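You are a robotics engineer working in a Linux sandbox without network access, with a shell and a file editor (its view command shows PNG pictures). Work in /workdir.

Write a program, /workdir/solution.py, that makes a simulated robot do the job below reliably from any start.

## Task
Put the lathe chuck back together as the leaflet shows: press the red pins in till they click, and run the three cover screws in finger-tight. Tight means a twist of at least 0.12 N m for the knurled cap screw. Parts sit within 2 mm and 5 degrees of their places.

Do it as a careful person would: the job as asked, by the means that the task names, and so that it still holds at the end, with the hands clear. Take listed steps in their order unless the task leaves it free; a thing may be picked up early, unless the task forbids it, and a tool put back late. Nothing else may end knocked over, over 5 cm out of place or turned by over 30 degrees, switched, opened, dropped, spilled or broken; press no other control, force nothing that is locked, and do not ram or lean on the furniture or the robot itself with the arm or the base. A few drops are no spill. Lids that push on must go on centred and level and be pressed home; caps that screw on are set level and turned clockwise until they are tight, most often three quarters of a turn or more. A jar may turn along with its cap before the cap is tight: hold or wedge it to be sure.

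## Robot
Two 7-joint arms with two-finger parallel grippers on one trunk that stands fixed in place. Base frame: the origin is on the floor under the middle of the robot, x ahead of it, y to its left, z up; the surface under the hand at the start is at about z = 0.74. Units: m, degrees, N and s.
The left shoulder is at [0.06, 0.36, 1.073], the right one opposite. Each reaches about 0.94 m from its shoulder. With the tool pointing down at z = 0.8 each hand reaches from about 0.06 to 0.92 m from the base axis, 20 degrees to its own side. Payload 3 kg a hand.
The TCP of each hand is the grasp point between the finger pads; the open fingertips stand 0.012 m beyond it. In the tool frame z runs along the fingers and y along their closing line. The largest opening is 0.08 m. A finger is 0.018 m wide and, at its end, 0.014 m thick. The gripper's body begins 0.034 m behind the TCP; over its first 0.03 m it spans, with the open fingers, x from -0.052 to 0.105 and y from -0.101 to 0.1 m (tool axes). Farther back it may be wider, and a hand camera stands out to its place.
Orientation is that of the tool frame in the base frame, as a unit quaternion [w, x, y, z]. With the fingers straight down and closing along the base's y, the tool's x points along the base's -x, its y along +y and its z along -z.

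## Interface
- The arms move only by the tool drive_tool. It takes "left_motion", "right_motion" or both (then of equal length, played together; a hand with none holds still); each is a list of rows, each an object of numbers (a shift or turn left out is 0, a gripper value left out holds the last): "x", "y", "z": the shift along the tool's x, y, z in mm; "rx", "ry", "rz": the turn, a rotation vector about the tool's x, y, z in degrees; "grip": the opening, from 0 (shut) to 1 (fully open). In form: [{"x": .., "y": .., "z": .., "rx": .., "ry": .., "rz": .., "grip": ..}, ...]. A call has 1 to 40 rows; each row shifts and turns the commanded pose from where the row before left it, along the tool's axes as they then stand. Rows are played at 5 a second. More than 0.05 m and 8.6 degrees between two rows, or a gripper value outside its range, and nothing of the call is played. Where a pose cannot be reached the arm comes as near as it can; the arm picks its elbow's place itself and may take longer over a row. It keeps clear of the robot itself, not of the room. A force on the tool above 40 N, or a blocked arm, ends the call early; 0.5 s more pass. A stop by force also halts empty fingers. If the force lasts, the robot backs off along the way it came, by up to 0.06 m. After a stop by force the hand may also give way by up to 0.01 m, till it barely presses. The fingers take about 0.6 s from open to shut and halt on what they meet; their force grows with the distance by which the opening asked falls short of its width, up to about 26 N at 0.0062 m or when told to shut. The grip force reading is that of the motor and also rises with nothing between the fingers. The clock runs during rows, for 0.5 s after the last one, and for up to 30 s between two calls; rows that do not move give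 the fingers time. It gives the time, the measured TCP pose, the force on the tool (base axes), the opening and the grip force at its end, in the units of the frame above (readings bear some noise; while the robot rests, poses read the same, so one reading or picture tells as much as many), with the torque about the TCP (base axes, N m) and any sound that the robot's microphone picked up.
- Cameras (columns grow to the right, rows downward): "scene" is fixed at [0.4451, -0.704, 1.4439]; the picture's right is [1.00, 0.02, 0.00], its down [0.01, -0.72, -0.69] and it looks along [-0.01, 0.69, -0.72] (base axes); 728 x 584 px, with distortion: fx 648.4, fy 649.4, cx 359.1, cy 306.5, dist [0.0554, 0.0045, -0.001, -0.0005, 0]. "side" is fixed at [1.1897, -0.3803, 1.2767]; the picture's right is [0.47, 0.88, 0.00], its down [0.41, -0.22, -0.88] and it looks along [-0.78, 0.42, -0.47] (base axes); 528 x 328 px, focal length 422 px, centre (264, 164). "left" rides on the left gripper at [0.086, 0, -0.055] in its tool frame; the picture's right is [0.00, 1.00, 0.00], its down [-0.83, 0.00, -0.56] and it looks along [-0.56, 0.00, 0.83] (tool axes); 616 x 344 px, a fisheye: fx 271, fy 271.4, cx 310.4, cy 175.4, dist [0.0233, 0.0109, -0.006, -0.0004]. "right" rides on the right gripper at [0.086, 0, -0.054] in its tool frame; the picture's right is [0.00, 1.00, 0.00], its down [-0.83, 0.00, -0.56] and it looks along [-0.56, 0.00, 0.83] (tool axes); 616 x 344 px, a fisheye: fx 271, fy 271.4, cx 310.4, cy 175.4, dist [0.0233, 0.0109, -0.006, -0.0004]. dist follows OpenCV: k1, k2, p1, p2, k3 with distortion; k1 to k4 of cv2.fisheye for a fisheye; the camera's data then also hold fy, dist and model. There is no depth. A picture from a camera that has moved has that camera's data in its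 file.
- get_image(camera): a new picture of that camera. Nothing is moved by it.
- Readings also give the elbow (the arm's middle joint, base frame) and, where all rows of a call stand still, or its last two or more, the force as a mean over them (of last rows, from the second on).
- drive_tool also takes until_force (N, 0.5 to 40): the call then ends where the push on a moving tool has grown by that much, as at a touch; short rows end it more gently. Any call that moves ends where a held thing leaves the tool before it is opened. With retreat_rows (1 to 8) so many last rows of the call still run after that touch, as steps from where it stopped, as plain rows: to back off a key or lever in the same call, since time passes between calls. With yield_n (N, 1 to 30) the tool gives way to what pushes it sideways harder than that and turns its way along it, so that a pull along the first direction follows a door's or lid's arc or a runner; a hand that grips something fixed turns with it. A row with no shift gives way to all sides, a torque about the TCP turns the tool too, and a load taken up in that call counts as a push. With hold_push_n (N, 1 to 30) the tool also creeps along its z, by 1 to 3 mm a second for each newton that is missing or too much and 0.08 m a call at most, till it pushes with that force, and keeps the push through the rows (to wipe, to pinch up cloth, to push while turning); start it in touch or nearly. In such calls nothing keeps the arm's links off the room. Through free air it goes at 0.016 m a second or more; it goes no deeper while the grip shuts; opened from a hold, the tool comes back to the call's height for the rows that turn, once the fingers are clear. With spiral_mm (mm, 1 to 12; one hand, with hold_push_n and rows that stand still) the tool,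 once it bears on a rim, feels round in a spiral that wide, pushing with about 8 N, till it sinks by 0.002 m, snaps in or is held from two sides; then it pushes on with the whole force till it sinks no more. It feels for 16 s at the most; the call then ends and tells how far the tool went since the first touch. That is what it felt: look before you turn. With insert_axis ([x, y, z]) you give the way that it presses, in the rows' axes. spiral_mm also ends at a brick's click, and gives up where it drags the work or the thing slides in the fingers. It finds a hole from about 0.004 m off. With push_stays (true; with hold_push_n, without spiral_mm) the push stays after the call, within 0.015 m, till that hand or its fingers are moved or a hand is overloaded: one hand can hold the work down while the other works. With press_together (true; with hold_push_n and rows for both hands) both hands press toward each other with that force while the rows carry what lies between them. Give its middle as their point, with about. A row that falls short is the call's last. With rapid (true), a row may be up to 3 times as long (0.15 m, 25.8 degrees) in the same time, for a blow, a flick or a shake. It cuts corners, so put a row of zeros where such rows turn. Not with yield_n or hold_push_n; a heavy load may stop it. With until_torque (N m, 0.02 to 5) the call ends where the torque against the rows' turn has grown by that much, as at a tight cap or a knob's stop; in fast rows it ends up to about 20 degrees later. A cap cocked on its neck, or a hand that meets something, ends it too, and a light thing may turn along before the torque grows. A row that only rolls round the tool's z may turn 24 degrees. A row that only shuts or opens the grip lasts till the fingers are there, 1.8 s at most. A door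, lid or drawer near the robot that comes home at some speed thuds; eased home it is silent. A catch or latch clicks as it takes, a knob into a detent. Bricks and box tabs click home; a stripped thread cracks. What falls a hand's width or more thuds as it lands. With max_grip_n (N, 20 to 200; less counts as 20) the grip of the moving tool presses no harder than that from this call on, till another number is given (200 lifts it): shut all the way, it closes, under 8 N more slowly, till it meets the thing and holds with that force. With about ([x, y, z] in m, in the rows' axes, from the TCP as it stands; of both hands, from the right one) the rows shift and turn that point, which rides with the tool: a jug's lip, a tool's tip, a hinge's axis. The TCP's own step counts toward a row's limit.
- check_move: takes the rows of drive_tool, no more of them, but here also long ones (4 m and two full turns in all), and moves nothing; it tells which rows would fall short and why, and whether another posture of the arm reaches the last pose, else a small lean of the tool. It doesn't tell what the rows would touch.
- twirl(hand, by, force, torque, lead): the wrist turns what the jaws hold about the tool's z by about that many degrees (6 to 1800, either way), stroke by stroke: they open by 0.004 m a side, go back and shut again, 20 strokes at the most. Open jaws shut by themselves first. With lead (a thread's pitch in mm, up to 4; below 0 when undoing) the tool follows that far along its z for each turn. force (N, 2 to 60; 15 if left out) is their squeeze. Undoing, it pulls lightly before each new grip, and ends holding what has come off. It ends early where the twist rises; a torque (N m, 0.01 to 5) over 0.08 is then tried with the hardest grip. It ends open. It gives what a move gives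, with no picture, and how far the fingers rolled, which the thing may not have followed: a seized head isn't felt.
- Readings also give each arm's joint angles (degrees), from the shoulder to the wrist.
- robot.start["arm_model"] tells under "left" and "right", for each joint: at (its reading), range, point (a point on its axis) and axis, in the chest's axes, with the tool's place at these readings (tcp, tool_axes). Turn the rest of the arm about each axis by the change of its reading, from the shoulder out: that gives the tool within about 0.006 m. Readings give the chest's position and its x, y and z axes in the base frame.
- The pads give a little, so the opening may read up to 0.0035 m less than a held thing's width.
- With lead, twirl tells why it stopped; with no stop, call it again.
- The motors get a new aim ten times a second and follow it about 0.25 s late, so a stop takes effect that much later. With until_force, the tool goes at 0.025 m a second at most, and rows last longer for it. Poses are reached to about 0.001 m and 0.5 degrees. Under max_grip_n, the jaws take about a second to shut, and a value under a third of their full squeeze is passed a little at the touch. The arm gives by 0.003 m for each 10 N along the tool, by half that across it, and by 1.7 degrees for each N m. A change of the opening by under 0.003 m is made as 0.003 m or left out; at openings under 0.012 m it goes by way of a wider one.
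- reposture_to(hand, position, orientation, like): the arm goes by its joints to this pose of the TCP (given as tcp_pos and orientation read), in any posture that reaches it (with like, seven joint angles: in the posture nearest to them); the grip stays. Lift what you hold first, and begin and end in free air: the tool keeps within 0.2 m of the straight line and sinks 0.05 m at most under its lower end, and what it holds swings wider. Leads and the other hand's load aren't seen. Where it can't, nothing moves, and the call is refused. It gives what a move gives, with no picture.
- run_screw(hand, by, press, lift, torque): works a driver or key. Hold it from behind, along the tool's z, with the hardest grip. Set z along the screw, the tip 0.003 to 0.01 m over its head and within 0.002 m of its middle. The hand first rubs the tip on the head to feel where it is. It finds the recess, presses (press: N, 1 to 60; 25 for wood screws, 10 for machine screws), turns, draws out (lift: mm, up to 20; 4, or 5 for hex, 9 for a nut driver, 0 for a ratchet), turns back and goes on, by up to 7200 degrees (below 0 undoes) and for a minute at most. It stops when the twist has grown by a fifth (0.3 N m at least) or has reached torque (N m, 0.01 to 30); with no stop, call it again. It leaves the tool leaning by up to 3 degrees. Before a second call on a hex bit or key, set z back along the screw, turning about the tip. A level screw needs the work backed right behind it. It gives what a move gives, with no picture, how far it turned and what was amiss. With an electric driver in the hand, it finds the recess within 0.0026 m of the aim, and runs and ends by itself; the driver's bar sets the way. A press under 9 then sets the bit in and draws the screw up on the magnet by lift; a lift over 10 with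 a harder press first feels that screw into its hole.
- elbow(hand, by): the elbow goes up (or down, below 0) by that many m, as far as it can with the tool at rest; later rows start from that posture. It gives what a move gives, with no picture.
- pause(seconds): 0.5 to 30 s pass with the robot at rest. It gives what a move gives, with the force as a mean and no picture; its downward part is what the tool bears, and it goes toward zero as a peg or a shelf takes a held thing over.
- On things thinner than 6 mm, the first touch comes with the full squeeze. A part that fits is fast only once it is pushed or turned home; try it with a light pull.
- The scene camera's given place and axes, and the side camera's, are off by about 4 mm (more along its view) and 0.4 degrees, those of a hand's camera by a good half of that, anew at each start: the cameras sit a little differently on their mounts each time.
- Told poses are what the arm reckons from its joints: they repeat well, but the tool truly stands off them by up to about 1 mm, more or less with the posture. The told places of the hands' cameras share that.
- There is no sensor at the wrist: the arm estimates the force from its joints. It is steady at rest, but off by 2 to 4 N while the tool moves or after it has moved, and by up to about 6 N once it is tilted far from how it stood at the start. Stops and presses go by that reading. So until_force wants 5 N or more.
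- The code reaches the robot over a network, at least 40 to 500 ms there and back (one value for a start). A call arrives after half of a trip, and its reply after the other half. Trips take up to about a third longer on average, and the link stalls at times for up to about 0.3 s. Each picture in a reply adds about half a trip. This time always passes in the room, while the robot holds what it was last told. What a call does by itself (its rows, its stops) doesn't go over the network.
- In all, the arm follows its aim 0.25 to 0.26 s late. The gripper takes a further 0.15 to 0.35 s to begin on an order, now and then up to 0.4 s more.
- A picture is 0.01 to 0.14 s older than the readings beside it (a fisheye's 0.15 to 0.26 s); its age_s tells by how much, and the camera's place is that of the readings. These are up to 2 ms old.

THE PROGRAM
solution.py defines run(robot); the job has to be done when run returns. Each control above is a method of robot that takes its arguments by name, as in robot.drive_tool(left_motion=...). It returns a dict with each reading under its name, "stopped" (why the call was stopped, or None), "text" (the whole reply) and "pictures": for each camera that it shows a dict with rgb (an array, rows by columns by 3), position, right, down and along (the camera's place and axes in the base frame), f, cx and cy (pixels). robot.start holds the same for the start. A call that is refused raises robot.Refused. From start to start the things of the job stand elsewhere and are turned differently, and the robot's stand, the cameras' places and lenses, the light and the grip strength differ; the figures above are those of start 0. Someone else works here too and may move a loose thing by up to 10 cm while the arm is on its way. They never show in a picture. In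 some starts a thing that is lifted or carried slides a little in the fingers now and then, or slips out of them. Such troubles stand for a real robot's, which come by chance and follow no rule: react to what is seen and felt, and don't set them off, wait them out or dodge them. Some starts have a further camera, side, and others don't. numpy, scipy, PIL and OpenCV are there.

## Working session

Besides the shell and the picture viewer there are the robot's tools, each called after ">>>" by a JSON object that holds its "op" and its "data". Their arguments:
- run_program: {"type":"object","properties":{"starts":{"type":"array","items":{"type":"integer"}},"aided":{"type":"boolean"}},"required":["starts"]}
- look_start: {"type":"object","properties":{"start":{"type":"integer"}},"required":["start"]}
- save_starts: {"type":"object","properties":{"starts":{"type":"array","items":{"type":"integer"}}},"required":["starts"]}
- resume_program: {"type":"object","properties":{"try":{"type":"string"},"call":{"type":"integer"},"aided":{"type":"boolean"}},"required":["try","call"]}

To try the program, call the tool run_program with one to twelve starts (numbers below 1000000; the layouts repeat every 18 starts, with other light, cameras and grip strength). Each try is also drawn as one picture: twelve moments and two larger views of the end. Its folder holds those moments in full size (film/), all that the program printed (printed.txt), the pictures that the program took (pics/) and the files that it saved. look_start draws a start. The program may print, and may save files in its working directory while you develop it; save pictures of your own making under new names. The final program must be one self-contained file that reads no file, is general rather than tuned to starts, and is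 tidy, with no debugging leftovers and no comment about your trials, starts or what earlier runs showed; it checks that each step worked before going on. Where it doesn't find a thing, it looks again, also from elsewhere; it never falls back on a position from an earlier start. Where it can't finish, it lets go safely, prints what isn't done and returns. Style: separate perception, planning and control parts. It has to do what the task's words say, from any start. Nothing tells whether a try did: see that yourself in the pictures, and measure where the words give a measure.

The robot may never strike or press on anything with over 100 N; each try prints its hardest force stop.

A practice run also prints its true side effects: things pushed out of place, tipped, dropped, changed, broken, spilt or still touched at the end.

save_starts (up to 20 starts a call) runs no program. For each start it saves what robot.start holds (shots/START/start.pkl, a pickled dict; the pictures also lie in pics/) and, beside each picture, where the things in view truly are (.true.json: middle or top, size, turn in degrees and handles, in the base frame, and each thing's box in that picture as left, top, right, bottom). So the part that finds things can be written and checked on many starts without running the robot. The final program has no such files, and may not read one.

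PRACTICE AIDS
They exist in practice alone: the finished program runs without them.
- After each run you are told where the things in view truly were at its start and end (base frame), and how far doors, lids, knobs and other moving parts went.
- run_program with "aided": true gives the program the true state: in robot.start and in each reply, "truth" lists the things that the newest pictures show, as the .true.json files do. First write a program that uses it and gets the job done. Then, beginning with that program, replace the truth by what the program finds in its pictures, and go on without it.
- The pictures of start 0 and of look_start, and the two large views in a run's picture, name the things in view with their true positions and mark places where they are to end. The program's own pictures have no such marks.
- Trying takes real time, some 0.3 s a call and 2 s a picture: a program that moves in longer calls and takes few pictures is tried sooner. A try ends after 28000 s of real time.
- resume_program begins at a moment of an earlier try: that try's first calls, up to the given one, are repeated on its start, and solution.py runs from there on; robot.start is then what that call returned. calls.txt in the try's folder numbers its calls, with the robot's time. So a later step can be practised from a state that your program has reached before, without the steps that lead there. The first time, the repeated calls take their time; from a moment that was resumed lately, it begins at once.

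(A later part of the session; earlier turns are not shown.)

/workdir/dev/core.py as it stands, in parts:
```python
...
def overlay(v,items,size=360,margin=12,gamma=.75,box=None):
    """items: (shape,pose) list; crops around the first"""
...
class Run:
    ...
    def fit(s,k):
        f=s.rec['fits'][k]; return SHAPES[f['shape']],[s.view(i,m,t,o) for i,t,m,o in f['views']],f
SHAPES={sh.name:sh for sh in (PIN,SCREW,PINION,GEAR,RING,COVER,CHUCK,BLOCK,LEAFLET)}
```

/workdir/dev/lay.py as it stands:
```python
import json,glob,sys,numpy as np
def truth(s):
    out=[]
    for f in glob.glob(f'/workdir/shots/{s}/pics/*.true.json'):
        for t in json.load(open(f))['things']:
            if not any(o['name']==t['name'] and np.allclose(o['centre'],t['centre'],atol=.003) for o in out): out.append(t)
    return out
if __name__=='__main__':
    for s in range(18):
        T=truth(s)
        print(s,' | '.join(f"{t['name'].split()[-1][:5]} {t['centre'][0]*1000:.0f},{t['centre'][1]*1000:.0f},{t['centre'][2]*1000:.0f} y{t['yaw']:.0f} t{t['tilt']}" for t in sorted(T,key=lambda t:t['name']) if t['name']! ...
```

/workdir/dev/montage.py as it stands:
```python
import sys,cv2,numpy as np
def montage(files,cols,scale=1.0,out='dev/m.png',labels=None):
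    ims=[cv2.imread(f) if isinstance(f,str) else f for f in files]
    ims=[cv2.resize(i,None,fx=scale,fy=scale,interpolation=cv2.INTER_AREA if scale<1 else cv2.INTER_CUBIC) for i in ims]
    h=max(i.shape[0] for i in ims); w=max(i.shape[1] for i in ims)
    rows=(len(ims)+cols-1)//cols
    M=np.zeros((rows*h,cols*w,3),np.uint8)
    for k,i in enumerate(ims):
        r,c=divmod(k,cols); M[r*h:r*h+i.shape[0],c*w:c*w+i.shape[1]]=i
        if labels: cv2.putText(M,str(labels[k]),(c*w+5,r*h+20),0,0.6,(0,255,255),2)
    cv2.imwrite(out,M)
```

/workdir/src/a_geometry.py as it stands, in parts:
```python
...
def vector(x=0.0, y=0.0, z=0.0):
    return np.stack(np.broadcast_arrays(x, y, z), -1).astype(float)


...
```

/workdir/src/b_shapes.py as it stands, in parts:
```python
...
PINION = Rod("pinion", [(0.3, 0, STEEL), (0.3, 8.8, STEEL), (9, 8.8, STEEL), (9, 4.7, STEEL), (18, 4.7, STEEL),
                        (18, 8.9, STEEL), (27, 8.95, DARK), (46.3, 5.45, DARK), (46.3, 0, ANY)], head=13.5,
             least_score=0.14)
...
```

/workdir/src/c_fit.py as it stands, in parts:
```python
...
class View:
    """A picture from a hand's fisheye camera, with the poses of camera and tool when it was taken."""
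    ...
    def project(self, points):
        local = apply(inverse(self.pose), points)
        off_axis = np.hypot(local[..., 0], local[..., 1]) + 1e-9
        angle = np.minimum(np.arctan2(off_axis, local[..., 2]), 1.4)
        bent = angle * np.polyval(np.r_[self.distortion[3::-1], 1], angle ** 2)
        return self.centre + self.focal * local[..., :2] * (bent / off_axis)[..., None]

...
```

```bash
cd /workdir && cat dev/core.py && cat src/c_fit.py
```

```text
"""Loads src/*.py into one namespace for offline tests."""
import glob,json,sys,time
sys.path.insert(0,'/workdir/dev')
for _f in sorted(glob.glob('/workdir/src/*.py')): exec(compile(open(_f).read(),_f,'exec'))
from montage import montage
from lay import truth
np.set_printoptions(precision=2,suppress=True,linewidth=200)
def told_camera_pose(picture):
    u, _, v = np.linalg.svd(np.array([picture["right"], picture["down"], picture["along"]], float).T)
    return frame(u @ v, 1000 * np.array(picture["position"]))
def pic(f):
    d=json.load(open(f[:-4]+'.json')); d['rgb']=cv2.imread(f)[...,::-1].copy(); return d
import pickle,functools
@functools.cache
def start_of(s): return pickle.load(open(f'/workdir/shots/{s}/start.pkl','rb'))
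@functools.cache
def told_mount(s,h):
    st=start_of(s); q=st[h+'_orientation']; T=frame(Rotation.from_quat([*q[1:],q[0]]).as_matrix(),1000*np.array(st[h+'_tcp_pos']))
    return inverse(T)@told_camera_pose(st['pictures'][h])
@functools.cache
def true_mount(s,h): return calibrate_mount([view(f'/workdir/shots/{s}/pics/000_{h}.png',cal=False)]).pose
def view(f,opening=80.,cal=True):
    import re
    s=int(re.search(r'(?:shots/|_start)(\d+)/',f).group(1)); h='left' if 'left' in f.split('/')[-1] else 'right'; p=pic(f)
    v=View(p,told_camera_pose(p)@inverse(told_mount(s,h)),true_mount(s,h) if cal else told_mount(s,h),opening); v.file=f; return v
COL={0:(255,255,255),1:(0,255,255),2:(255,0,255),3:(255,255,0),4:(0,0,255),5:(0,255,0),6:(0,128,255)}
def overlay(v,items,size=360,margin=12,gamma=.75,box=None):
    """items: (shape,pose) list; crops around the first"""
    pts=[];cols=[]
    for k,(sh,po) in enumerate(items):
        e=sh.outline(apply(inverse(po),place(v.pose))); P=apply(po,e.point); ok=v.sees(P); px=v.project(P)[ok]
        if k==0 and box is None:
            if not len(px): px=np.array([v.centre])
            c=(px.min(0)+px.max(0))/2; h=(px.max(0)-px.min(0)).max()/2+margin; box=(c,h)
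        pts+=list(px); cols+=[(200,200,200) if a==b else COL[max(a,b) if min(a,b)==0 else a] for a,b in zip(e.inside[ok],e.outside[ok])]
    c,h=box; s=size/(2*h); M=np.array([[s,0,size/2-s*c[0]],[0,s,size/2-s*c[1]]])
    im=cv2.imread(v.file) if hasattr(v,'file') else v.rgb[...,::-1]
    im=cv2.warpAffine((255*(im/255.)**gamma).astype(np.uint8),M,(size,size),flags=cv2.INTER_CUBIC)
    for p,k in zip(pts,cols): cv2.circle(im,tuple(int(x) for x in np.round((M@np.r_[p,1])*16)),20,k,-1,cv2.LINE_AA,4)
    return im
def rim_report(shape,items,reach=3):
    """items: (view,pose). Per (z,r) circle: least-squares dz, dr."""
    G={}
    for v,po in items:
        m=match_edges(shape,po,v,reach)
        if not m: continue
        rad=unit(m.point*[1,1,0]); e=lambda d:((v.project(apply(po,m.point+d))-m.pixel)*m.normal).sum(1)
        e0=e(0); J=np.stack([e(.1*Z)-e0,e(.1*rad)-e0],1)*10
        for p,j,r,w in zip(m.point,J,e0,m.weight):
            k=(round(p[2],2),round(np.hypot(*p[:2]),2))
            if any(abs(k[0]-z)<.01 and abs(k[1]-q)<.01 for z,q in zip(shape.z,shape.r)): G.setdefault(k,[]).append((*j,r,w))
    for k,a in sorted(G.items()):
        a=np.array(a); x=np.zeros(2)
        for _ in range(8):
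            w=a[:,3]/(1+((a[:,:2]@x+a[:,2])/.7)**2); x=-np.linalg.solve((a[:,:2].T*w)@a[:,:2]+.05*np.eye(2),(a[:,:2].T*w)@a[:,2])
        print('  ',shape.name,(float(k[0]),float(k[1])),'->',np.array(k)+x,'n',len(a),'w',round(a[:,3].mean(),2))
class Run:
    def __init__(s,d):
        s.d=glob.glob(f'/workdir/runs/{d}*')[0] if not d.startswith('/') else d; s.rec=pickle.load(open(s.d+'/rec.pkl','rb'))
        s.files=[f for f in sorted(glob.glob(s.d+'/pics/*.png'),key=lambda f:int(f.split('/')[-1].split('_')[0])) if not f.split('/')[-1].startswith('000')]
        s.m={}; s.start=int(s.d.split('start')[-1].split('_')[0])
    def side(s,i): return 'left' if 'left' in s.files[i].split('/')[-1] else 'right'
    def view(s,i,mount=None,tool=None,opening='rec'):
        r=s.rec['views'][i]; v=View(pic(s.files[i]),r['tool'] if tool is None else tool,s.mount(s.side(i)) if mount is None else mount,r['opening'] if opening=='rec' else opening); v.file=s.files[i]; return v
    def mount(s,side):
        if side not in s.m: s.m[side]=calibrate_mount([s.view(i,CAMERA_MOUNT) for i in [i for i in range(len(s.rec['views'])) if s.side(i)==side][:2]]).pose
        return s.m[side]
    def fit(s,k):
        f=s.rec['fits'][k]; return SHAPES[f['shape']],[s.view(i,m,t,o) for i,t,m,o in f['views']],f
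SHAPES={sh.name:sh for sh in (PIN,SCREW,PINION,GEAR,RING,COVER,CHUCK,BLOCK,LEAFLET)}
# ======================================================================================================
# Perception: pictures, and fitting a known shape to their edges
# ======================================================================================================

def tone_of(rgb):
    logs = np.log(rgb + 6)
    return np.stack([logs[..., 0] - logs[..., 1], logs[..., 2] - logs[..., 1], logs.mean(-1)], -1)


def blocked_by_boxes(boxes, eye, targets):
    """Whether the way from the eye to each target leads through one of the boxes."""
    crossings = (boxes - eye) / ((targets - eye)[:, None, None, :] + 1e-9)
    enter, leave = crossings.min(2).max(-1), crossings.max(2).min(-1)
    return ((enter < leave) & (enter < 0.99) & (leave > 0)).any(1)


class View:
    """A picture from a hand's fisheye camera, with the poses of camera and tool when it was taken."""

    def __init__(self, picture, tool, mount, opening):
        self.tool, self.mount, self.opening = tool, mount, opening
        self.focal = np.array([picture["f"], picture.get("fy", picture["f"])])
        self.centre, self.distortion = np.array([picture["cx"], picture["cy"]]) - 0.5, picture.get("dist", [0] * 4)
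        self.rgb = cv2.GaussianBlur(np.asarray(picture["rgb"], np.float32), (0, 0), 0.6)
        self.size = np.array(self.rgb.shape[1::-1])

    @property
    def pose(self):
        return self.tool @ self.mount

    def from_tool(self):
        """The same picture, with the tool's frame in place of the base frame."""
        view = copy.copy(self)
        view.tool = frame()
        return view

    def project(self, points):
        local = apply(inverse(self.pose), points)
        off_axis = np.hypot(local[..., 0], local[..., 1]) + 1e-9
        angle = np.minimum(np.arctan2(off_axis, local[..., 2]), 1.4)
        bent = angle * np.polyval(np.r_[self.distortion[3::-1], 1], angle ** 2)
        return self.centre + self.focal * local[..., :2] * (bent / off_axis)[..., None]

    def in_picture(self, pixels):
        inside = (pixels > 3).all(-1) & (pixels < self.size - [4, 22]).all(-1)
        return inside & (np.linalg.norm((pixels - self.centre) / self.focal, axis=-1) < 1.08)

    def sees(self, points):
        seen = self.in_picture(self.project(points))
        if self.opening is None:
            return seen
        return seen & ~blocked_by_boxes(finger_boxes(self.opening), place(self.mount),
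                                        apply(inverse(self.tool), points))

    def sample(self, pixels, image=None):
        pixels = np.asarray(pixels, np.float32)
        return cv2.remap(self.rgb if image is None else image, pixels[..., 0], pixels[..., 1], cv2.INTER_LINEAR,
                         borderMode=cv2.BORDER_REPLICATE)


Matches = namedtuple("Matches", "view point pixel normal weight strength")
Fit = namedtuple("Fit", "pose score")


def match_edges(shape, pose, view, reach):
    """For each visible edge point, the likeliest edge in the picture within about `reach` pixels across it."""
    edges = shape.outline(apply(inverse(pose), place(view.pose)))
    edges = chosen(edges, view.sees(apply(pose, edges.point)))
    if len(edges.point) < 3:
        return None
    pixel, ahead, outside = (view.project(apply(pose, edges.point + 0.2 * step))
                             for step in (0, edges.tangent, edges.outward))
    normal = unit(ahead - pixel) @ [[0, 1], [-1, 0]]
    normal *= np.sign(((outside - pixel) * normal).sum(1))[:, None]
    half = int(5 * reach) + 5
    offsets = np.arange(-half, half + 1) / 2
    colour = view.sample(pixel[:, None] + offsets[:, None] * normal[:, None])
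    contrast = (np.linalg.norm(colour[:, 6:-2] - colour[:, 2:-6], axis=-1)
                / (np.linalg.norm(colour[:, 8:] + colour[:, :-8], axis=-1) / 2 + 60))
    tone = tone_of(colour)
    step, offsets = tone[:, :-8] - tone[:, 8:], offsets[4:-4]
    agreement = []
    for tint, sign in ((edges.inside, 1), (edges.outside, -1)):
        along = sign * (step * TINTS[tint][:, None]).sum(-1)
        agreement.append(np.clip(np.where((tint == STEEL)[:, None], np.abs(along), along), 0, 1))
    crease = (edges.inside == edges.outside)[:, None]
    strength = contrast / (contrast + 0.15) * np.where(crease, 0.45, 0.15 + 0.85 * np.maximum(*agreement))
    before, here, after = contrast[:, :-2], contrast[:, 1:-1], contrast[:, 2:]
    merit = strength[:, 1:-1] * (here >= before) * (here >= after) * np.exp(-0.5 * (offsets[1:-1] / reach) ** 2)
    best = np.arange(len(pixel)), merit.argmax(1)
    between = 0.25 * (before - after)[best] / ((before + after - 2 * here)[best] - 1e-9)
    found = pixel + (offsets[1:-1][best[1]] + np.clip(between, -0.25, 0.25))[:, None] * normal
    return Matches(view, edges.point, found, normal, merit[best] ** 2, merit[best] / np.where(crease[:, 0], 0.6, 1))


def fit_shape(shape, views, guess, spread, reaches=(5, 3, 1.5, 1.2), pivot=frame()):
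    """Moves the shape from its guessed pose onto the edges in the views. `spread` says how far it may be off along
    and about the axes of `pivot`, a pose in the shape's frame. The score (0 to 1) tells how well it fits."""
    def posed(values):
        return guess @ pivot @ motion(values * spread) @ inverse(pivot)

    spread, state, score = np.asarray(spread, float), np.zeros(6), 0.0
    for reach in reaches:
        matches = [m for m in (match_edges(shape, posed(state), view, reach) for view in views) if m]
        if not matches:
            return Fit(guess, 0.0)
        weight = np.concatenate([m.weight for m in matches])
        score = float(np.concatenate([m.strength for m in matches]).mean())
        for _ in range(3):
            poses = posed(state + 1e-3 * np.vstack([np.zeros(6), np.eye(6)]))
            error = np.hstack([((m.view.project(apply(poses, m.point)) - m.pixel) * m.normal).sum(-1)
                               for m in matches])
            slope = (error[1:] - error[0]) / 1e-3
            trust = 1.5 * weight / (1 + (error[0] / (0.5 * reach)) ** 2)
            state -= np.linalg.solve(slope * trust @ slope.T + np.eye(6), slope * trust @ error[0] + state)
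    return Fit(posed(state), score)


def best_fit(shape, views, guesses, spread, reach=5, pivot=frame()):
    """Tries many guesses roughly, and refines the three best."""
    rough = [fit_shape(shape, views, guess, spread, (reach, reach / 2, 1.5), pivot) for guess in guesses]
    fits = [fit_shape(shape, views, fit.pose, spread, (2.5, 1.5, 1.2, 1.2), pivot)
            for fit in sorted(rough, key=lambda fit: -fit.score)[:3]]
    return max(fits, key=lambda fit: fit.score)


def calibrate_mount(views):
    """The camera's true pose on the hand, from where the finger pads appear in pictures with the jaws open."""
    views, told = [view.from_tool() for view in views], views[0].mount
    for view in views:
        view.opening = None
    along, across = combinations((-2.5, 0, 2.5), (-2.5, 0, 2.5))
    fit = best_fit(pad_shape(FULL_OPENING, told), views, told @ shift(along, across), (2, 2, 2, 0.15, 0.15, 0.15))
    return Fit(told @ inverse(fit.pose) @ told, fit.score)
```

```bash
cd /workdir && cat > dev/h2.py <<'E'
from core import *
def held_fits(run):
    R=Run(run); out=[]
    for k,f in enumerate(R.rec['fits']):
        if len(f['views'])==1 and np.allclose(f['views'][0][1],np.eye(4)) and f['shape'] in SHAPES and f['fn']=='fit_shape':
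            out.append((R,k,R.rec['views'][f['views'][0][0]]['call']))
    return out
if __name__=='__main__':
    ims=[]
    for run,calls in (('020_start11',(381,395,459,473)),('020_start4',(179,193)),('020_start1',(105,)),('020_start6',(154,))):
        for R,k,c in held_fits(run):
            if c in calls:
                sh,vs,f=R.fit(k); f2=R.rec['fits'][k+1]
                px=vs[0].project(vector(0,0,14)); box=(px,55)
                ims+=[overlay(vs[0],[(sh,f['pose'])],size=330,box=box),overlay(vs[0],[(sh,f2['pose'])],size=330,box=box)]
    montage(ims,4)
E
cat dev/montage.py | head -20; cd dev && python h2.py
```

```text
import sys,cv2,numpy as np
def montage(files,cols,scale=1.0,out='dev/m.png',labels=None):
    ims=[cv2.imread(f) if isinstance(f,str) else f for f in files]
    ims=[cv2.resize(i,None,fx=scale,fy=scale,interpolation=cv2.INTER_AREA if scale<1 else cv2.INTER_CUBIC) for i in ims]
    h=max(i.shape[0] for i in ims); w=max(i.shape[1] for i in ims)
    rows=(len(ims)+cols-1)//cols
    M=np.zeros((rows*h,cols*w,3),np.uint8)
    for k,i in enumerate(ims):
        r,c=divmod(k,cols); M[r*h:r*h+i.shape[0],c*w:c*w+i.shape[1]]=i
        if labels: cv2.putText(M,str(labels[k]),(c*w+5,r*h+20),0,0.6,(0,255,255),2)
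    cv2.imwrite(out,M)
```

```bash
cd /workdir && python dev/h2.py && ls -la dev/m.png
```

```text
-rw-r--r-- 1 agent agent 1777845 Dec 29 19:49 dev/m.png
```

View /workdir/dev/m.png

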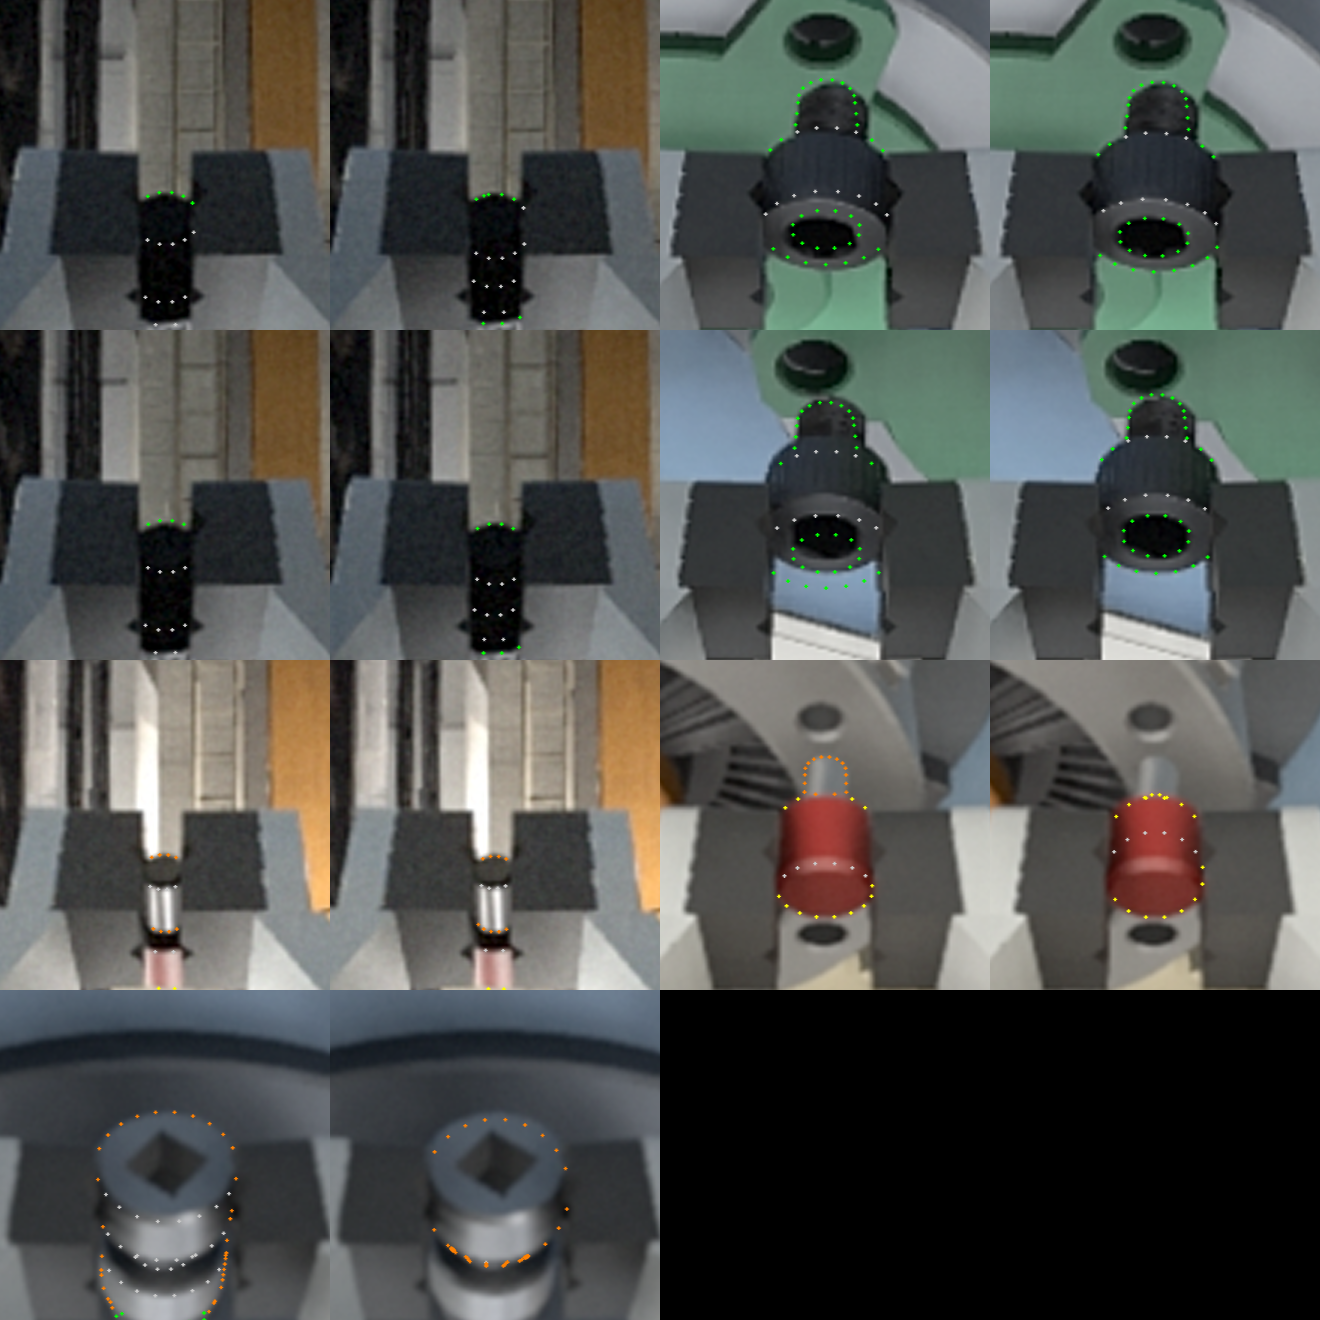

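```bash
cd /workdir && grep -n -B7 -A1 "SETBACK.*slipped" runs/020_start6/log.txt | cut -c1-150
```

```text
98- 215.2  #92 r g [ 610.7 -216.8  822.7] F [ 0.1 -0.3 -0.5] w 29.5 j7 -102  
99- 217.8  #93 r J [ 598.2 -220.1  814.8] F [-1.3 -0.4 -1.3] w 29.5 [   8   26    6  126   -6   28 -160]  
100- 217.8 FIT28 pinion pics [94] at [ 592.33 -219.24  760.58] axis [ 1.   -0.03 -0.  ] score 0.35 moved [-0.45 -0.42 -0.15 -0.6  -0.15  0.  ]
101- 221.2  #95 r m9 [ 598.3 -219.8  779.9] F [-0.6  0.1 -1. ] w 29.5 j7 -159 _force=10 
102- 223.5  #96 r m7 [ 597.9 -219.8  769.6] F [-1.8 -1.  -0.9] w 29.5 j7 -159 _force=8 
103- 225.1  #97 r g [ 597.9 -219.7  769.7] F [-2.1  0.2 -0.8] w 16.8 j7 -158  
104- 226.7  #98 r m4 [ 598.7 -219.4  814.7] F [-0.8 -1.1 -0.4] w 0.0 j7 -159  stopped in row 4 (right hand): the held thing left the tool; the command
105: 226.7 SETBACK the pinion slipped out of the fingers
106- 231.3  #99 r J [ 399.9 -469.6 1050.4] F [-3.   0.3 -1.2] w 0.0 [ -8 -33 -10 154  -6  60 -13]  
--
187- 422.6  #177 r J [457.5  46.5 798.9] F [-1.6  0.  -0.3] w 30.7 [ 30  31  15 122 -16  29  60]  
188- 422.6 FIT46 red pin pics [178] at [457.41  45.99 746.95] axis [-0.06 -1.    0.  ] score 0.45 moved [ 0.08 -0.2   0.47  0.09  0.11 -0.  ]
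189- 425.9  #179 r m9 [457.7  47.2 764.1] F [-0.8 -1.8 -0.5] w 30.7 j7 61 _force=10 
190- 428.2  #180 r m7 [456.3  47.6 753.6] F [-1.2 -1.8 -1.2] w 30.7 j7 61 _force=8 
191- 429.8  #181 r g [456.3  47.6 753.7] F [-1.3 -1.8 -1.2] w 20.6 j7 61  
192- 431.7  #182 r m5 [457.   47.  798.6] F [-0.2 -0.2 -2.1] w 20.6 j7 60  
193- 434.3  #183 r J [ 530.  -163.8  796.3] F [-0.7 -3.  -1.2] w 0.0 [ 15  24   7 134  -6  22  70]  stopped (right hand): the held thing left the tool
194: 434.3 SETBACK the red pin slipped out of the fingers
195- 437.5  #184 r J [ 400.4 -470.4 1050.1] F [-1.7 -1.4 -1.6] w 0.0 [ -8 -33 -10 154  -6  60 -13]  
--
300- 671.6  #281 r m3 [766.3 -72.4 799.4] F [-1.3 -1.6 -1.9] w 23.7 j7 34  
301- 671.6 FIT66 red pin pics [282] at [771.85 -73.3  746.71] axis [ 0.99 -0.16 -0.  ] score 0.48 moved [-0.24  0.44  0.23  0.5  -0.19  0.  ]
302- 674.9  #283 r m9 [767.1 -71.1 764.3] F [-1.4 -0.6 -1. ] w 23.7 j7 33 _force=10 
303- 677.1  #284 r m7 [766.2 -71.8 753.8] F [-0.7 -0.7 -1.1] w 23.7 j7 34 _force=8 
304- 678.6  #285 r g [766.2 -71.8 753.9] F [-0.7 -0.8 -1. ] w 11.2 j7 34  
305- 680.5  #286 r m5 [765.6 -71.9 798.9] F [-1.  -0.7  0.8] w 11.2 j7 34  
306- 687.2  #287 r J [ 547.9 -240.   798.6] F [-1.1 -1.  -0.2] w 0.0 [   8   23    5  136   -5   22 -154]  stopped (right hand): the held thing left t
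307: 687.2 SETBACK the red pin slipped out of the fingers
308- 691.8  #288 r J [ 399.8 -469.9 1049.9] F [-1.3 -0.8 -1.4] w 0.0 [ -8 -34 -10 154  -6  59 -13]  
```

```bash
cd /workdir && cat src/f_planning.py
```

```text
# ======================================================================================================
# Planning: where the hands can be, and how they get there
# ======================================================================================================

class Setback(Exception):
    """A step did not work out; the job looks afresh and tries it again."""


class NoWay(Setback):
    """A move was not begun, for want of a route or because the robot refused it."""


class Kinematics:
    """An arm's joints, from the model that the robot gives at the start."""
    EASY_POSTURE = np.array([15.0, 15, 10, 130, 0, 45, 0])
    STIFFNESS = np.array([0.3, 0.06, 0.3, 0.06, 0.15, 0.06, 0])
    MARGINS = np.array([(10, -10), (8, -8), (10, -10), (24, -7), (10, -10), (8, -8), (14, -14)])

    def __init__(self, start, side):
        model = start["arm_model"][side]
        chest = frame(np.transpose(start["chest axes"]), 1000 * np.array(start["chest position"]))
        self.rest, self.limits = np.array(model["at"]), np.array(model["range"], float)
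        self.pivots = apply(chest, 1000 * np.array(model["point"]))
        self.axes = unit(np.array(model["axis"]) @ chest[:3, :3].T)
        self.tool = chest @ frame(np.transpose(model["tool_axes"]), 1000 * np.array(model["tcp"]))

    def forward(self, joints):
        """The tool poses, and the joints' pivots and axes, for a stack of postures."""
        carried, pivots, axes = frame() * np.ones((len(joints), 1, 1)), [], []
        for pivot, axis, angle in zip(self.pivots, self.axes, (joints - self.rest).T):
            pivots.append(apply(carried, pivot))
            axes.append(carried[:, :3, :3] @ axis)
            carried = carried @ frame(origin=pivot) @ turn(axis, angle) @ frame(origin=-pivot)
        return carried @ self.tool, np.stack(pivots, 1), np.stack(axes, 1)

    def solve(self, goals):
        """An easy posture for each goal, and whether it gets there well within the joints' ranges."""
        joints = np.tile(self.EASY_POSTURE, (len(goals), 1))
        (low, high), middle = (self.limits + self.MARGINS).T, self.limits[6].mean()
        joints[:, 6] = self.twist_to(goals, joints)
        for step in range(40):
            tools, pivots, axes = self.forward(joints)
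            twist = Rotation.from_matrix(goals[:, :3, :3] @ np.swapaxes(tools[:, :3, :3], 1, 2)).as_rotvec()
            error = np.hstack([place(goals) - place(tools), 300 * twist])
            jacobian = np.radians(np.dstack([np.cross(axes, place(tools)[:, None] - pivots), 300 * axes]))
            ease = (self.EASY_POSTURE - joints) * self.STIFFNESS * (step < 28)
            change = self.joint_step(jacobian, error, ease)
            free = ~(((joints <= low) & (change < 0)) | ((joints >= high) & (change > 0))) | (np.arange(7) == 6)
            change = self.joint_step(jacobian * free[..., None], error, ease * free)
            joints += change * np.minimum(1, 20 / (np.abs(change).max(1, keepdims=True) + 1e-9))
            joints[:, :6] = np.clip(joints[:, :6], low[:6], high[:6])
            joints[:, 6] = middle + wrap(joints[:, 6] - middle)
        return joints, (np.linalg.norm(error, axis=1) < 1.5) & (joints[:, 6] > low[6]) & (joints[:, 6] < high[6])

    @staticmethod
    def joint_step(jacobian, error, ease):
        """The change of the joints nearest to `ease` that takes the tool's error away."""
        gain = jacobian @ np.linalg.inv(np.swapaxes(jacobian, 1, 2) @ jacobian + 0.03 * np.eye(6))
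        return ease + (gain @ (error - (ease[:, None] @ jacobian)[:, 0])[..., None])[..., 0]

    def twist_to(self, goals, joints):
        tools, _, axes = self.forward(joints)
        step = inverse(tools) @ goals
        roll = np.degrees(np.arctan2(step[:, 1, 0] - step[:, 0, 1], step[:, 0, 0] + step[:, 1, 1]))
        return joints[:, 6] + roll * np.sign((axes[:, 6] * axis_of(tools)).sum(1))

    def strain(self, joints):
        roll_left = np.abs(joints[..., 6, None] - self.limits[6]).min(-1)
        return np.abs((joints - self.EASY_POSTURE) * self.STIFFNESS).sum(-1) / 10 + 0.8 * ramp(roll_left, 40, 14)

    def link_balls(self, joints):
        """The centres of balls of LINK_RADIUS that hold the forearm."""
        pivots = self.forward(joints)[1]
        return pivots[:, 4:5] + np.linspace(0, 1, 6)[:, None] * (pivots[:, 3:4] - pivots[:, 4:5])


LINK_RADIUS, WRIST_RADIUS, BASE_RADIUS, GREATEST_STRAIN = 68.0, 47.0, 125.0, 3.0
# The gripper's body, the camera on its strut, and what stands out from the wrist, in the tool's frame.
HAND_BOXES = [((-21, -102, -55), (21, 102, -35)), ((-27, -102, -126), (27, 102, -55)),
              ((-52, -19, -78), (-27, 19, -44)), ((72, -13, -84), (108, 13, -49)), ((27, -6, -98), (72, 6, -69)),
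              ((-33, -40, -110), (33, 40, -78)), ((-33, 30, -157), (33, 94, -112))]


def box_points(low, high, spacing):
    counts = 1 + np.ceil(np.subtract(high, low) / spacing).astype(int)
    points = vector(*combinations(*map(np.linspace, low, high, counts)))
    return points[box_distance(points, low, high) > -0.1]


def hand_balls(opening, load=None):
    """Points on the hand, and on the part (shape, pose in the hand) it carries, with the room each is to keep."""
    fingers = np.vstack([box_points(low, high, 6 if high[2] > 0 else 11) for low, high in finger_boxes(opening)])
    angle, back = combinations(np.arange(0, 360, 30), np.linspace(-110, -260, 5))
    rest = [box_points(low, high, 19 if high[2] > -50 else 36) for low, high in HAND_BOXES]
    points = np.vstack([fingers] + rest + [WRIST_RADIUS * heading(angle) + vector(z=back)])
    room = np.interp(points[:, 2], (-200, -35, -34, PAD_BACK - 1, PAD_BACK), (8, 3, 2, 2, 0.8))
    if load:
        carried = apply(load[1], load[0].skin[::2])
        points, room = np.vstack([points, carried]), np.r_[room, np.zeros(len(carried))]
    return points, room


class Planner:
    def __init__(self, scene, shoulders):
        self.scene, self.shoulders = scene, shoulders

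    def room(self, tools, opening, ignore=(), load=None):
        """For each tool pose, the room to spare towards the things on the table, and towards the table."""
        points, keep = hand_balls(opening, load)
        placed = apply(tools, points)
        clearance = np.min([self.scene.clearance(placed, ignore)]
                           + [level_distance(placed, shoulder) - BASE_RADIUS for shoulder in self.shoulders], 0)
        return (clearance - keep).min(-1), (placed[..., 2] - TABLE - keep).min(-1)

    def link_room(self, arm, joints):
        centres = arm.kinematics.link_balls(joints)
        return np.minimum(self.scene.clearance(centres), centres[..., 2] - TABLE).min(-1) - LINK_RADIUS

    def costs(self, arm, tools, opening, ignore=(), load=None, wish=8.0):
        """What each tool pose costs in tightness and strain (infinite where it cannot be taken), and its posture."""
        cost, joints = np.full(len(tools), np.inf), np.zeros((len(tools), 7))
        room, above = np.hstack([np.zeros((2, 0))] + [self.room(tools[i:i + 200], opening, ignore, load)
                                                      for i in range(0, len(tools), 200)])
        free = (room > 0) & (above > -0.1) & (place(tools)[:, 1] * arm.sign > -270)
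        if free.any():
            joints[free], reached = arm.kinematics.solve(tools[free])
            strain = arm.kinematics.strain(joints[free])
            cost[free] = np.where(reached & (strain < GREATEST_STRAIN) & (self.link_room(arm, joints[free]) > 0),
                                  strain + 4 * ramp(room[free], wish, 0) ** 2, np.inf)
        return cost, joints

    def lifts(self, arm, pose):
        """The pose and those straight above it that the arm can take, as (pose, posture)."""
        poses = raised(pose, np.array([0, 25, 50, 80, 130, 200, 280]))
        poses = poses[poses[:, 2, 3] <= max(pose[2, 3], 1100)]
        joints, reached = arm.kinematics.solve(poses)
        clear = self.room(poses, arm.opening, load=arm.load)[0] > 0
        reached &= clear & (arm.kinematics.strain(joints) < GREATEST_STRAIN)
        count = 1 + int(np.cumprod(reached[1:]).sum())
        return list(zip(poses[:count], joints[:count]))

    def route(self, arm, goal, refused):
        """Stops (pose, posture) that lead to the goal: straight up and down at the ends, by the joints between.
        A stop without a posture is reached in a straight line. No leg is like one of those refused."""
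        def usable(leg):
            return all(np.abs(leg - other).max() > 7 for other in refused) and self.leg_room(arm, *leg) > margin

        rises, falls = [(arm.tool, arm.joints)] + self.lifts(arm, arm.tool)[1:], self.lifts(arm, goal)
        ends = sorted(product(rises, falls), key=lambda pair: sum(pose[2, 3] for pose, _ in pair))
        turning = downward(vector(*combinations([430], (150 * arm.sign, 330 * arm.sign), (950, 1070))), 180)
        detours = [[]] + [[stop] for stop in zip(turning, arm.kinematics.solve(turning)[0])]
        for margin, between in product((15, 6), detours):
            for rise, fall in ends:
                stops = [rise] + between + [fall]
                if all(usable(np.array([a[1], b[1]])) for a, b in zip(stops, stops[1:])):
                    return [(rise[0], None)] + stops[1:] + [(goal, None)]
        raise NoWay("there is no clear way for the %s hand" % arm.side)

    def leg_room(self, arm, start, end):
        joints = start + np.linspace(0, 1, 6 + int(np.abs(end - start).max() / 7))[:, None] * (end - start)
        tools = arm.kinematics.forward(joints)[0]
        room, above = self.room(tools, arm.opening, load=arm.load)
        other, hand = arm.other, apply(tools, hand_balls(arm.opening)[0][::2])
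        to_hand = cKDTree(apply(other.tool, hand_balls(other.opening)[0])).query(hand)[0].min()
        to_links = cKDTree(other.kinematics.link_balls(other.joints[None])[0]).query(hand)[0].min() - LINK_RADIUS
        return min(room.min(), above.min() - 15, self.link_room(arm, joints).min(), to_hand - 10, to_links)

    def viewpoint(self, arm, target, earlier, distances, ignore):
        """A tool pose from which the camera has a clear, close view of the target, unlike the earlier views."""
        yaw, pitch, distance = combinations(np.arange(0, 360, 30), (-22, 0, 18), distances)
        tools = downward(np.zeros(3), yaw, pitch)
        cameras = tools @ arm.mount
        eyes = target - distance[:, None] * axis_of(cameras)
        tools = frame(origin=eyes - place(cameras)) @ tools
        cost, joints = self.costs(arm, raised(tools, -18), FULL_OPENING, wish=15)
        sight = target + np.linspace(0.06, 0.7, 22)[:, None] * (eyes - target)[:, None]
        cost += 6 * ramp(self.scene.clearance(sight, ignore).min(1), 6, 0)
        cost += distance / 40 + np.abs(pitch) / 25 + np.abs(joints - arm.joints).max(1) / 120
        for view in earlier:
            cost += 6 * ramp(angle_between(eyes - target, place(view.pose) - target), 45, 15)
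        if not np.isfinite(cost.min()):
            raise Setback("the %s hand finds no place to look from" % arm.side)
        return tools[cost.argmin()]
```

```bash
cd /workdir && cat > dev/h3.py <<'E'
from h2 import *
import pickle
D=[]
for d in sorted(glob.glob('/workdir/runs/020*')):
    for R,k,c in held_fits(d.split('/')[-1]+'' if False else d):
        sh,vs,f=R.fit(k); v=vs[0]; v.rgb=v.rgb.astype(np.float16)
        D.append((R.start,c,sh.name,v.__dict__,f['guess'],f['pose'],R.rec['fits'][k+1]['pose']))
pickle.dump(D,open('/workdir/dev/held.pkl','wb')); print(len(D))
E
python dev/h3.py && cat > dev/h4.py <<'E'
from core import *
def load():
    for s,c,n,vd,g,p,p2 in pickle.load(open('/workdir/dev/held.pkl','rb')):
        v=View.__new__(View); v.__dict__.update(vd); v.rgb=v.rgb.astype(np.float32); yield s,c,SHAPES[n],v,g,p,p2
if __name__=='__main__':
    ims=[]
    L=[x for x in load() if x[2] is PINION]
    for s,c,sh,v,g,p,p2 in L[:24]:
        im=overlay(v,[(sh,p)],size=220,box=(v.project(vector(0,0,6)),70)); cv2.putText(im,f'{s} {c}',(3,14),0,.45,(0,255,255),1); ims.append(im)
    montage(ims,6)
E
python dev/h4.py
```

```text
119
```

View /workdir/dev/m.png

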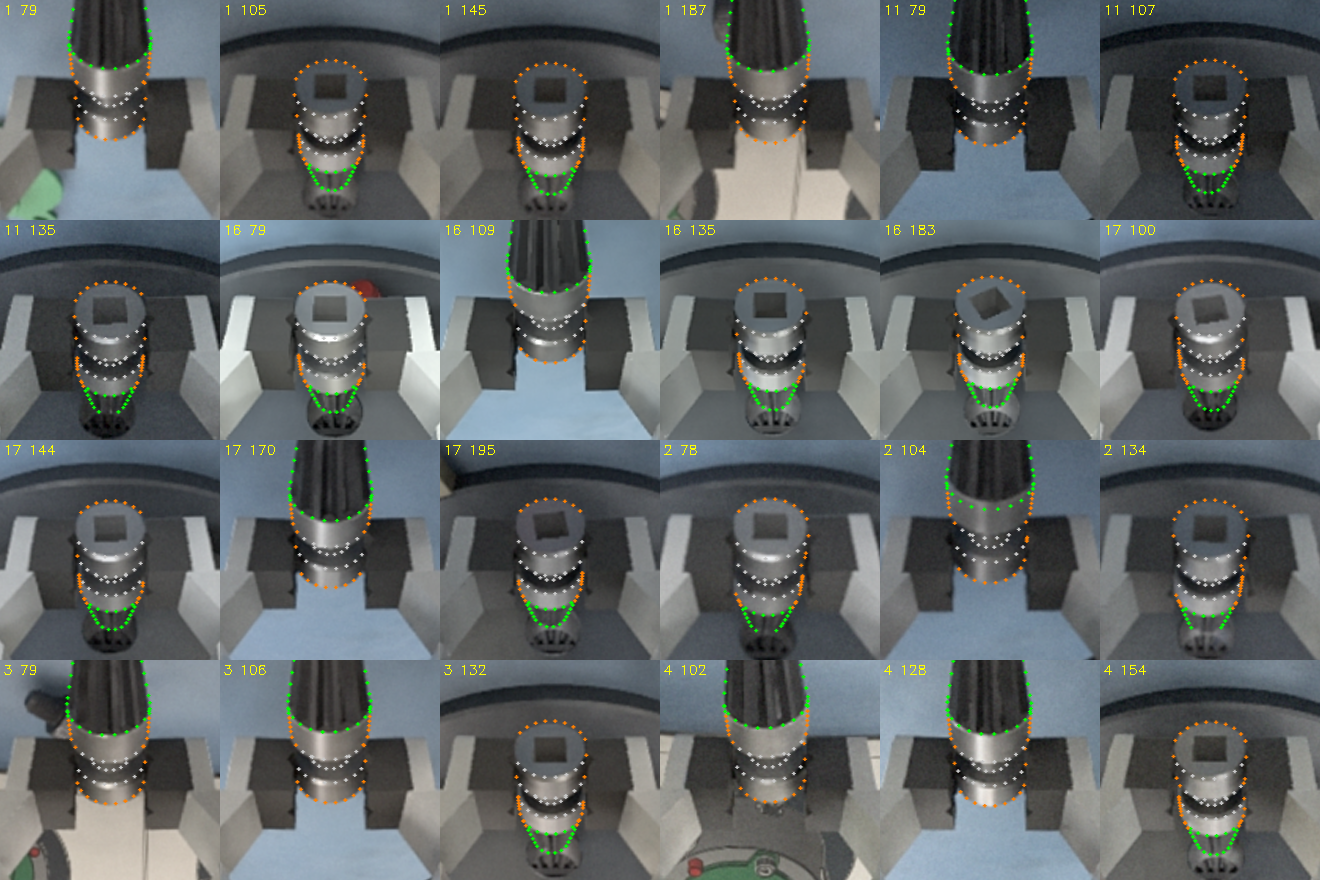

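```bash
cd /workdir && for s in 2 5 8 16; do echo "== $s"; grep -E "FIT.* (red pin|pinion|screw|scroll gear|thrust ring|cover) pics \[[0-9]+\] at \[ ?-?[0-9]{1,2}\.[0-9]* " runs/020_start$s/log.txt | sed -E 's/ +/ /g; s/moved.*//' | awk '{k=$0; sub(/^ ?[0-9.]+ FIT[0-9]+ /,"",k); if (NR%2==1) printf "%s", k; else {sub(/.*pics \[[0-9]+\] /,"",k); print " || " k}}' | cut -c1-170; grep SETBACK runs/020_start$s/log.txt | cut -c1-100 | head -4; done; grep -n -A22 "#98 " runs/020_start2/log.txt | cut -c1-150
```

```text
== 2
scroll gear pics [34] at [-0.27 0.02 26.19] axis [ 0.02 -0. -1. ] score 0.33  || at [-0.23 0.01 26.03] axis [ 0.02 -0. -1. ] score 0.34 
thrust ring pics [55] at [-0.07 0.02 13.48] axis [ 0. 0. -1.] score 0.44  || at [ 0.05 0.03 13.4 ] axis [ 0. 0.01 -1. ] score 0.44 
pinion pics [78] at [ 6.65 -0.04 7.98] axis [-1. -0.01 0.01] score 0.26  || at [ 6.64 -0.01 7.58] axis [-1. -0.01 0.02] score 0.26 
pinion pics [104] at [-4.97 -0.08 8.61] axis [ 1. -0.01 0. ] score 0.26  || at [-6.35 -0.05 9.04] axis [ 1. -0.01 0.09] score 0.34 
pinion pics [134] at [5.9 0.01 8.45] axis [-1. -0.01 -0.01] score 0.26  || at [ 6.17 -0.17 3.8 ] axis [-0.86 0.01 0.51] score 0.43 
 303.1 SETBACK it stuck 2.1 mm short of its place
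 362.7 SETBACK it is not where it was seen
 425.0 SETBACK it is not where it was seen
 489.9 SETBACK it is not where it was seen
== 5
scroll gear pics [35] at [ 0.37 0.02 27.54] axis [ 0.01 -0. -1. ] score 0.32  || at [ 0.38 0.02 27.62] axis [ 0.01 -0. -1. ] score 0.32 
thrust ring pics [76] at [-0.2 0.1 12.91] axis [-0. 0. -1.] score 0.51  || at [-0.31 0.13 12.98] axis [-0. 0. -1.] score 0.51 
pinion pics [98] at [-6.27 0.05 8.11] axis [ 1. -0.02 -0.01] score 0.41  || at [-7.15 0.11 8.52] axis [ 1. -0.03 -0. ] score 0.41 
pinion pics [125] at [ 5.72 -0.07 8.3 ] axis [-1. 0.01 -0.01] score 0.32  || at [ 6.2 -0. 3.67] axis [-0.86 -0. 0.51] score 0.52 
pinion pics [168] at [ 5.63 -0.03 7.77] axis [-1. -0. -0.01] score 0.32  || at [ 6.11 -0.06 3.06] axis [-0.87 0.01 0.5 ] score 0.51 
pinion pics [221] at [-6.84 0. 10.26] axis [ 1. -0.02 0. ] score 0.37  || at [-6.1 0.09 9.77] axis [ 1. -0.03 -0. ] score 0.37 
 104.6 SETBACK it has been moved
 285.3 SETBACK it stuck 2.6 mm short of its place
 391.9 SETBACK it stuck 4.0 mm short of its place
 546.7 SETBACK it has been moved
== 8
scroll gear pics [36] at [-0.9 0.01 27.57] axis [ 0.01 -0. -1. ] score 0.37  || at [-0.95 -0.01 27.66] axis [ 0.01 -0. -1. ] score 0.36 
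thrust ring pics [58] at [-5.12 0.11 15.8 ] axis [ 0.46 -0. -0.89] score 0.48  || at [-5.02 0.01 15.91] axis [ 0.46 -0.01 -0.89] score 0.49 
pinion pics [80] at [-6.39 0. 8.93] axis [ 1. -0.01 0. ] score 0.42  || at [-7.09 0.03 7.68] axis [ 1. -0.01 0.06] score 0.42 
pinion pics [110] at [-6.06 -0.06 8.5 ] axis [ 1. 0. -0.] score 0.42  || at [-6.71 -0.05 8.86] axis [1. 0. 0.] score 0.42 
pinion pics [138] at [5.93 0.02 8.02] axis [-1. 0.01 -0. ] score 0.33  || at [ 6.22 -0.02 3.39] axis [-0.85 0.01 0.53] score 0.43 
 284.0 SETBACK it stuck 2.9 mm short of its place
 332.3 SETBACK it is not where it was seen
 386.7 SETBACK it is not where it was seen
 438.5 SETBACK it is not where it was seen
== 16
scroll gear pics [34] at [ 0.64 0. 26.54] axis [-0.01 0. -1. ] score 0.3  || at [ 0.76 -0. 26.75] axis [ 0.01 -0. -1. ] score 0.32 
thrust ring pics [57] at [ 0.1 -0.22 12.57] axis [ 0. -0. -1.] score 0.49  || at [ 0.29 -0.28 12.4 ] axis [-0. -0.01 -1. ] score 0.49 
pinion pics [79] at [ 5.75 -0.1 8.58] axis [-1. 0.01 -0. ] score 0.32  || at [7.25 0.28 3.61] axis [-0.86 -0.03 0.51] score 0.4 
pinion pics [109] at [-5.83 -0.08 8.87] axis [ 1. -0. 0.] score 0.43  || at [-6.83 -0.12 9.46] axis [1. 0. 0.01] score 0.44 
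pinion pics [135] at [ 6.44 -0.03 9.01] axis [-1. 0. -0.] score 0.33  || at [7.13 0.15 4.22] axis [-0.85 -0.02 0.53] score 0.47 
pinion pics [183] at [5.96 0.03 9.97] axis [-1. -0.01 0. ] score 0.35  || at [ 7.46 -0.07 4.61] axis [-0.84 -0.01 0.53] score 0.51 
 317.6 SETBACK it stuck 4.2 mm short of its place
 443.4 SETBACK it stuck 4.9 mm short of its place
 518.1 SETBACK it is not where it was seen
 582.9 SETBACK it is not where it was seen
104: 209.3  #98 r m7 [ 528.1 -228.5  769.3] F [ 0.4 -0.3  0.8] w 29.8 j7 -163 _force=8 
105- 210.6  #99 r g [ 528.  -228.4  769.3] F [-0.1  0.   1.4] w 16.8 j7 -162  
106- 212.4  #100 r m5 [ 529.9 -228.3  814.6] F [-0.2 -0.4 -1.9] w 16.8 j7 -164  
107- 214.2  #101 r m3 [ 530.4 -228.3  839.4] F [-0.4  0.3 -0.6] w 16.8 j7 -165  
108- 217.6  #102 r J [458.7 155.1 852.3] F [-0.1 -0.9  0.9] w 16.8 [ 34  36  20 103 -17  44 -58]  
109- 218.9  #103 r m3 [459.1 155.4 801.8] F [-0.2 -0.6 -0.5] w 16.8 j7 -55  
110- 218.9 FIT29 pinion pics [104] at [-4.97 -0.08  8.61] axis [ 1.   -0.01  0.  ] score 0.26 moved [-0.3  -0.05  0.04  0.92 -0.28  0.06]
111- 218.9 FIT30 pinion pics [104] at [-6.35 -0.05  9.04] axis [ 1.   -0.01  0.09] score 0.34  
112- 221.1  #105 r m2 [461.5 151.2 804.6] F [ 0.1  0.3 -0.6] w 16.8 j7 -52  
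113- 222.2  #106 r m2 [462.1 149.4 803.2] F [ 0.2  0.2 -0.1] w 16.8 j7 -52  
114- 223.3  #107 r m2 [462.3 148.5 803. ] F [0.5 0.6 0.2] w 16.8 j7 -52  
115- 226.6  #108 r m15 [474.4 128.4 803. ] F [-0.1  0.6  0.8] w 16.8 j7 -54 _force=8 STOP13
116- 228.1  #109 r m6 [473.9 128.5 803. ] F [0.1 0.8 0.6] w 16.8 j7 -54 _force=8 STOP3
117- 231.0  #110 r m4 [480.3 118.  803.1] F [-1.2  1.  -0.5] w 16.8 j7 -55 push_n=10 ral_mm=4 the right tool went since the first touch: [0.0063, -0.0
118- 232.1  #111 r m2 [480.2 119.1 803.1] F [-1.1  0.  -1. ] w 16.8 j7 -55 _force=8 
119- 233.5  #112 r g [479.9 119.9 802.9] F [-0.7  0.6  0.8] w 25.0 j7 -54  
120- 234.8  #113 r m3 [469.6 136.2 800.3] F [ 0.4 -0.4  0.6] w 25.0 j7 -57  
121- 236.2  #114 r g [469.6 136.4 800.4] F [ 0.3 -0.6  0.6] w 0.0 j7 -57  
122- 239.3  #115 r m12 [478.7 120.1 799.3] F [-3.5  3.8  0.5] w 0.0 j7 -59 _force=14 
123- 240.7  #116 r m3 [471.1 134.7 799.1] F [-0.5  0.4  1.1] w 0.0 j7 -57  
124- 242.1  #117 r m3 [469.2 136.8 824.5] F [-0.3  0.1  0.5] w 0.0 j7 -58  
125- 243.8  #118 r g [469.2 136.8 824.4] F [0.  0.1 0.5] w 79.4 j7 -58  
126- 245.5  #119 r m3 [469.9 136.6 849.4] F [ 0.   0.8 -0.1] w 79.4 j7 -58  
```

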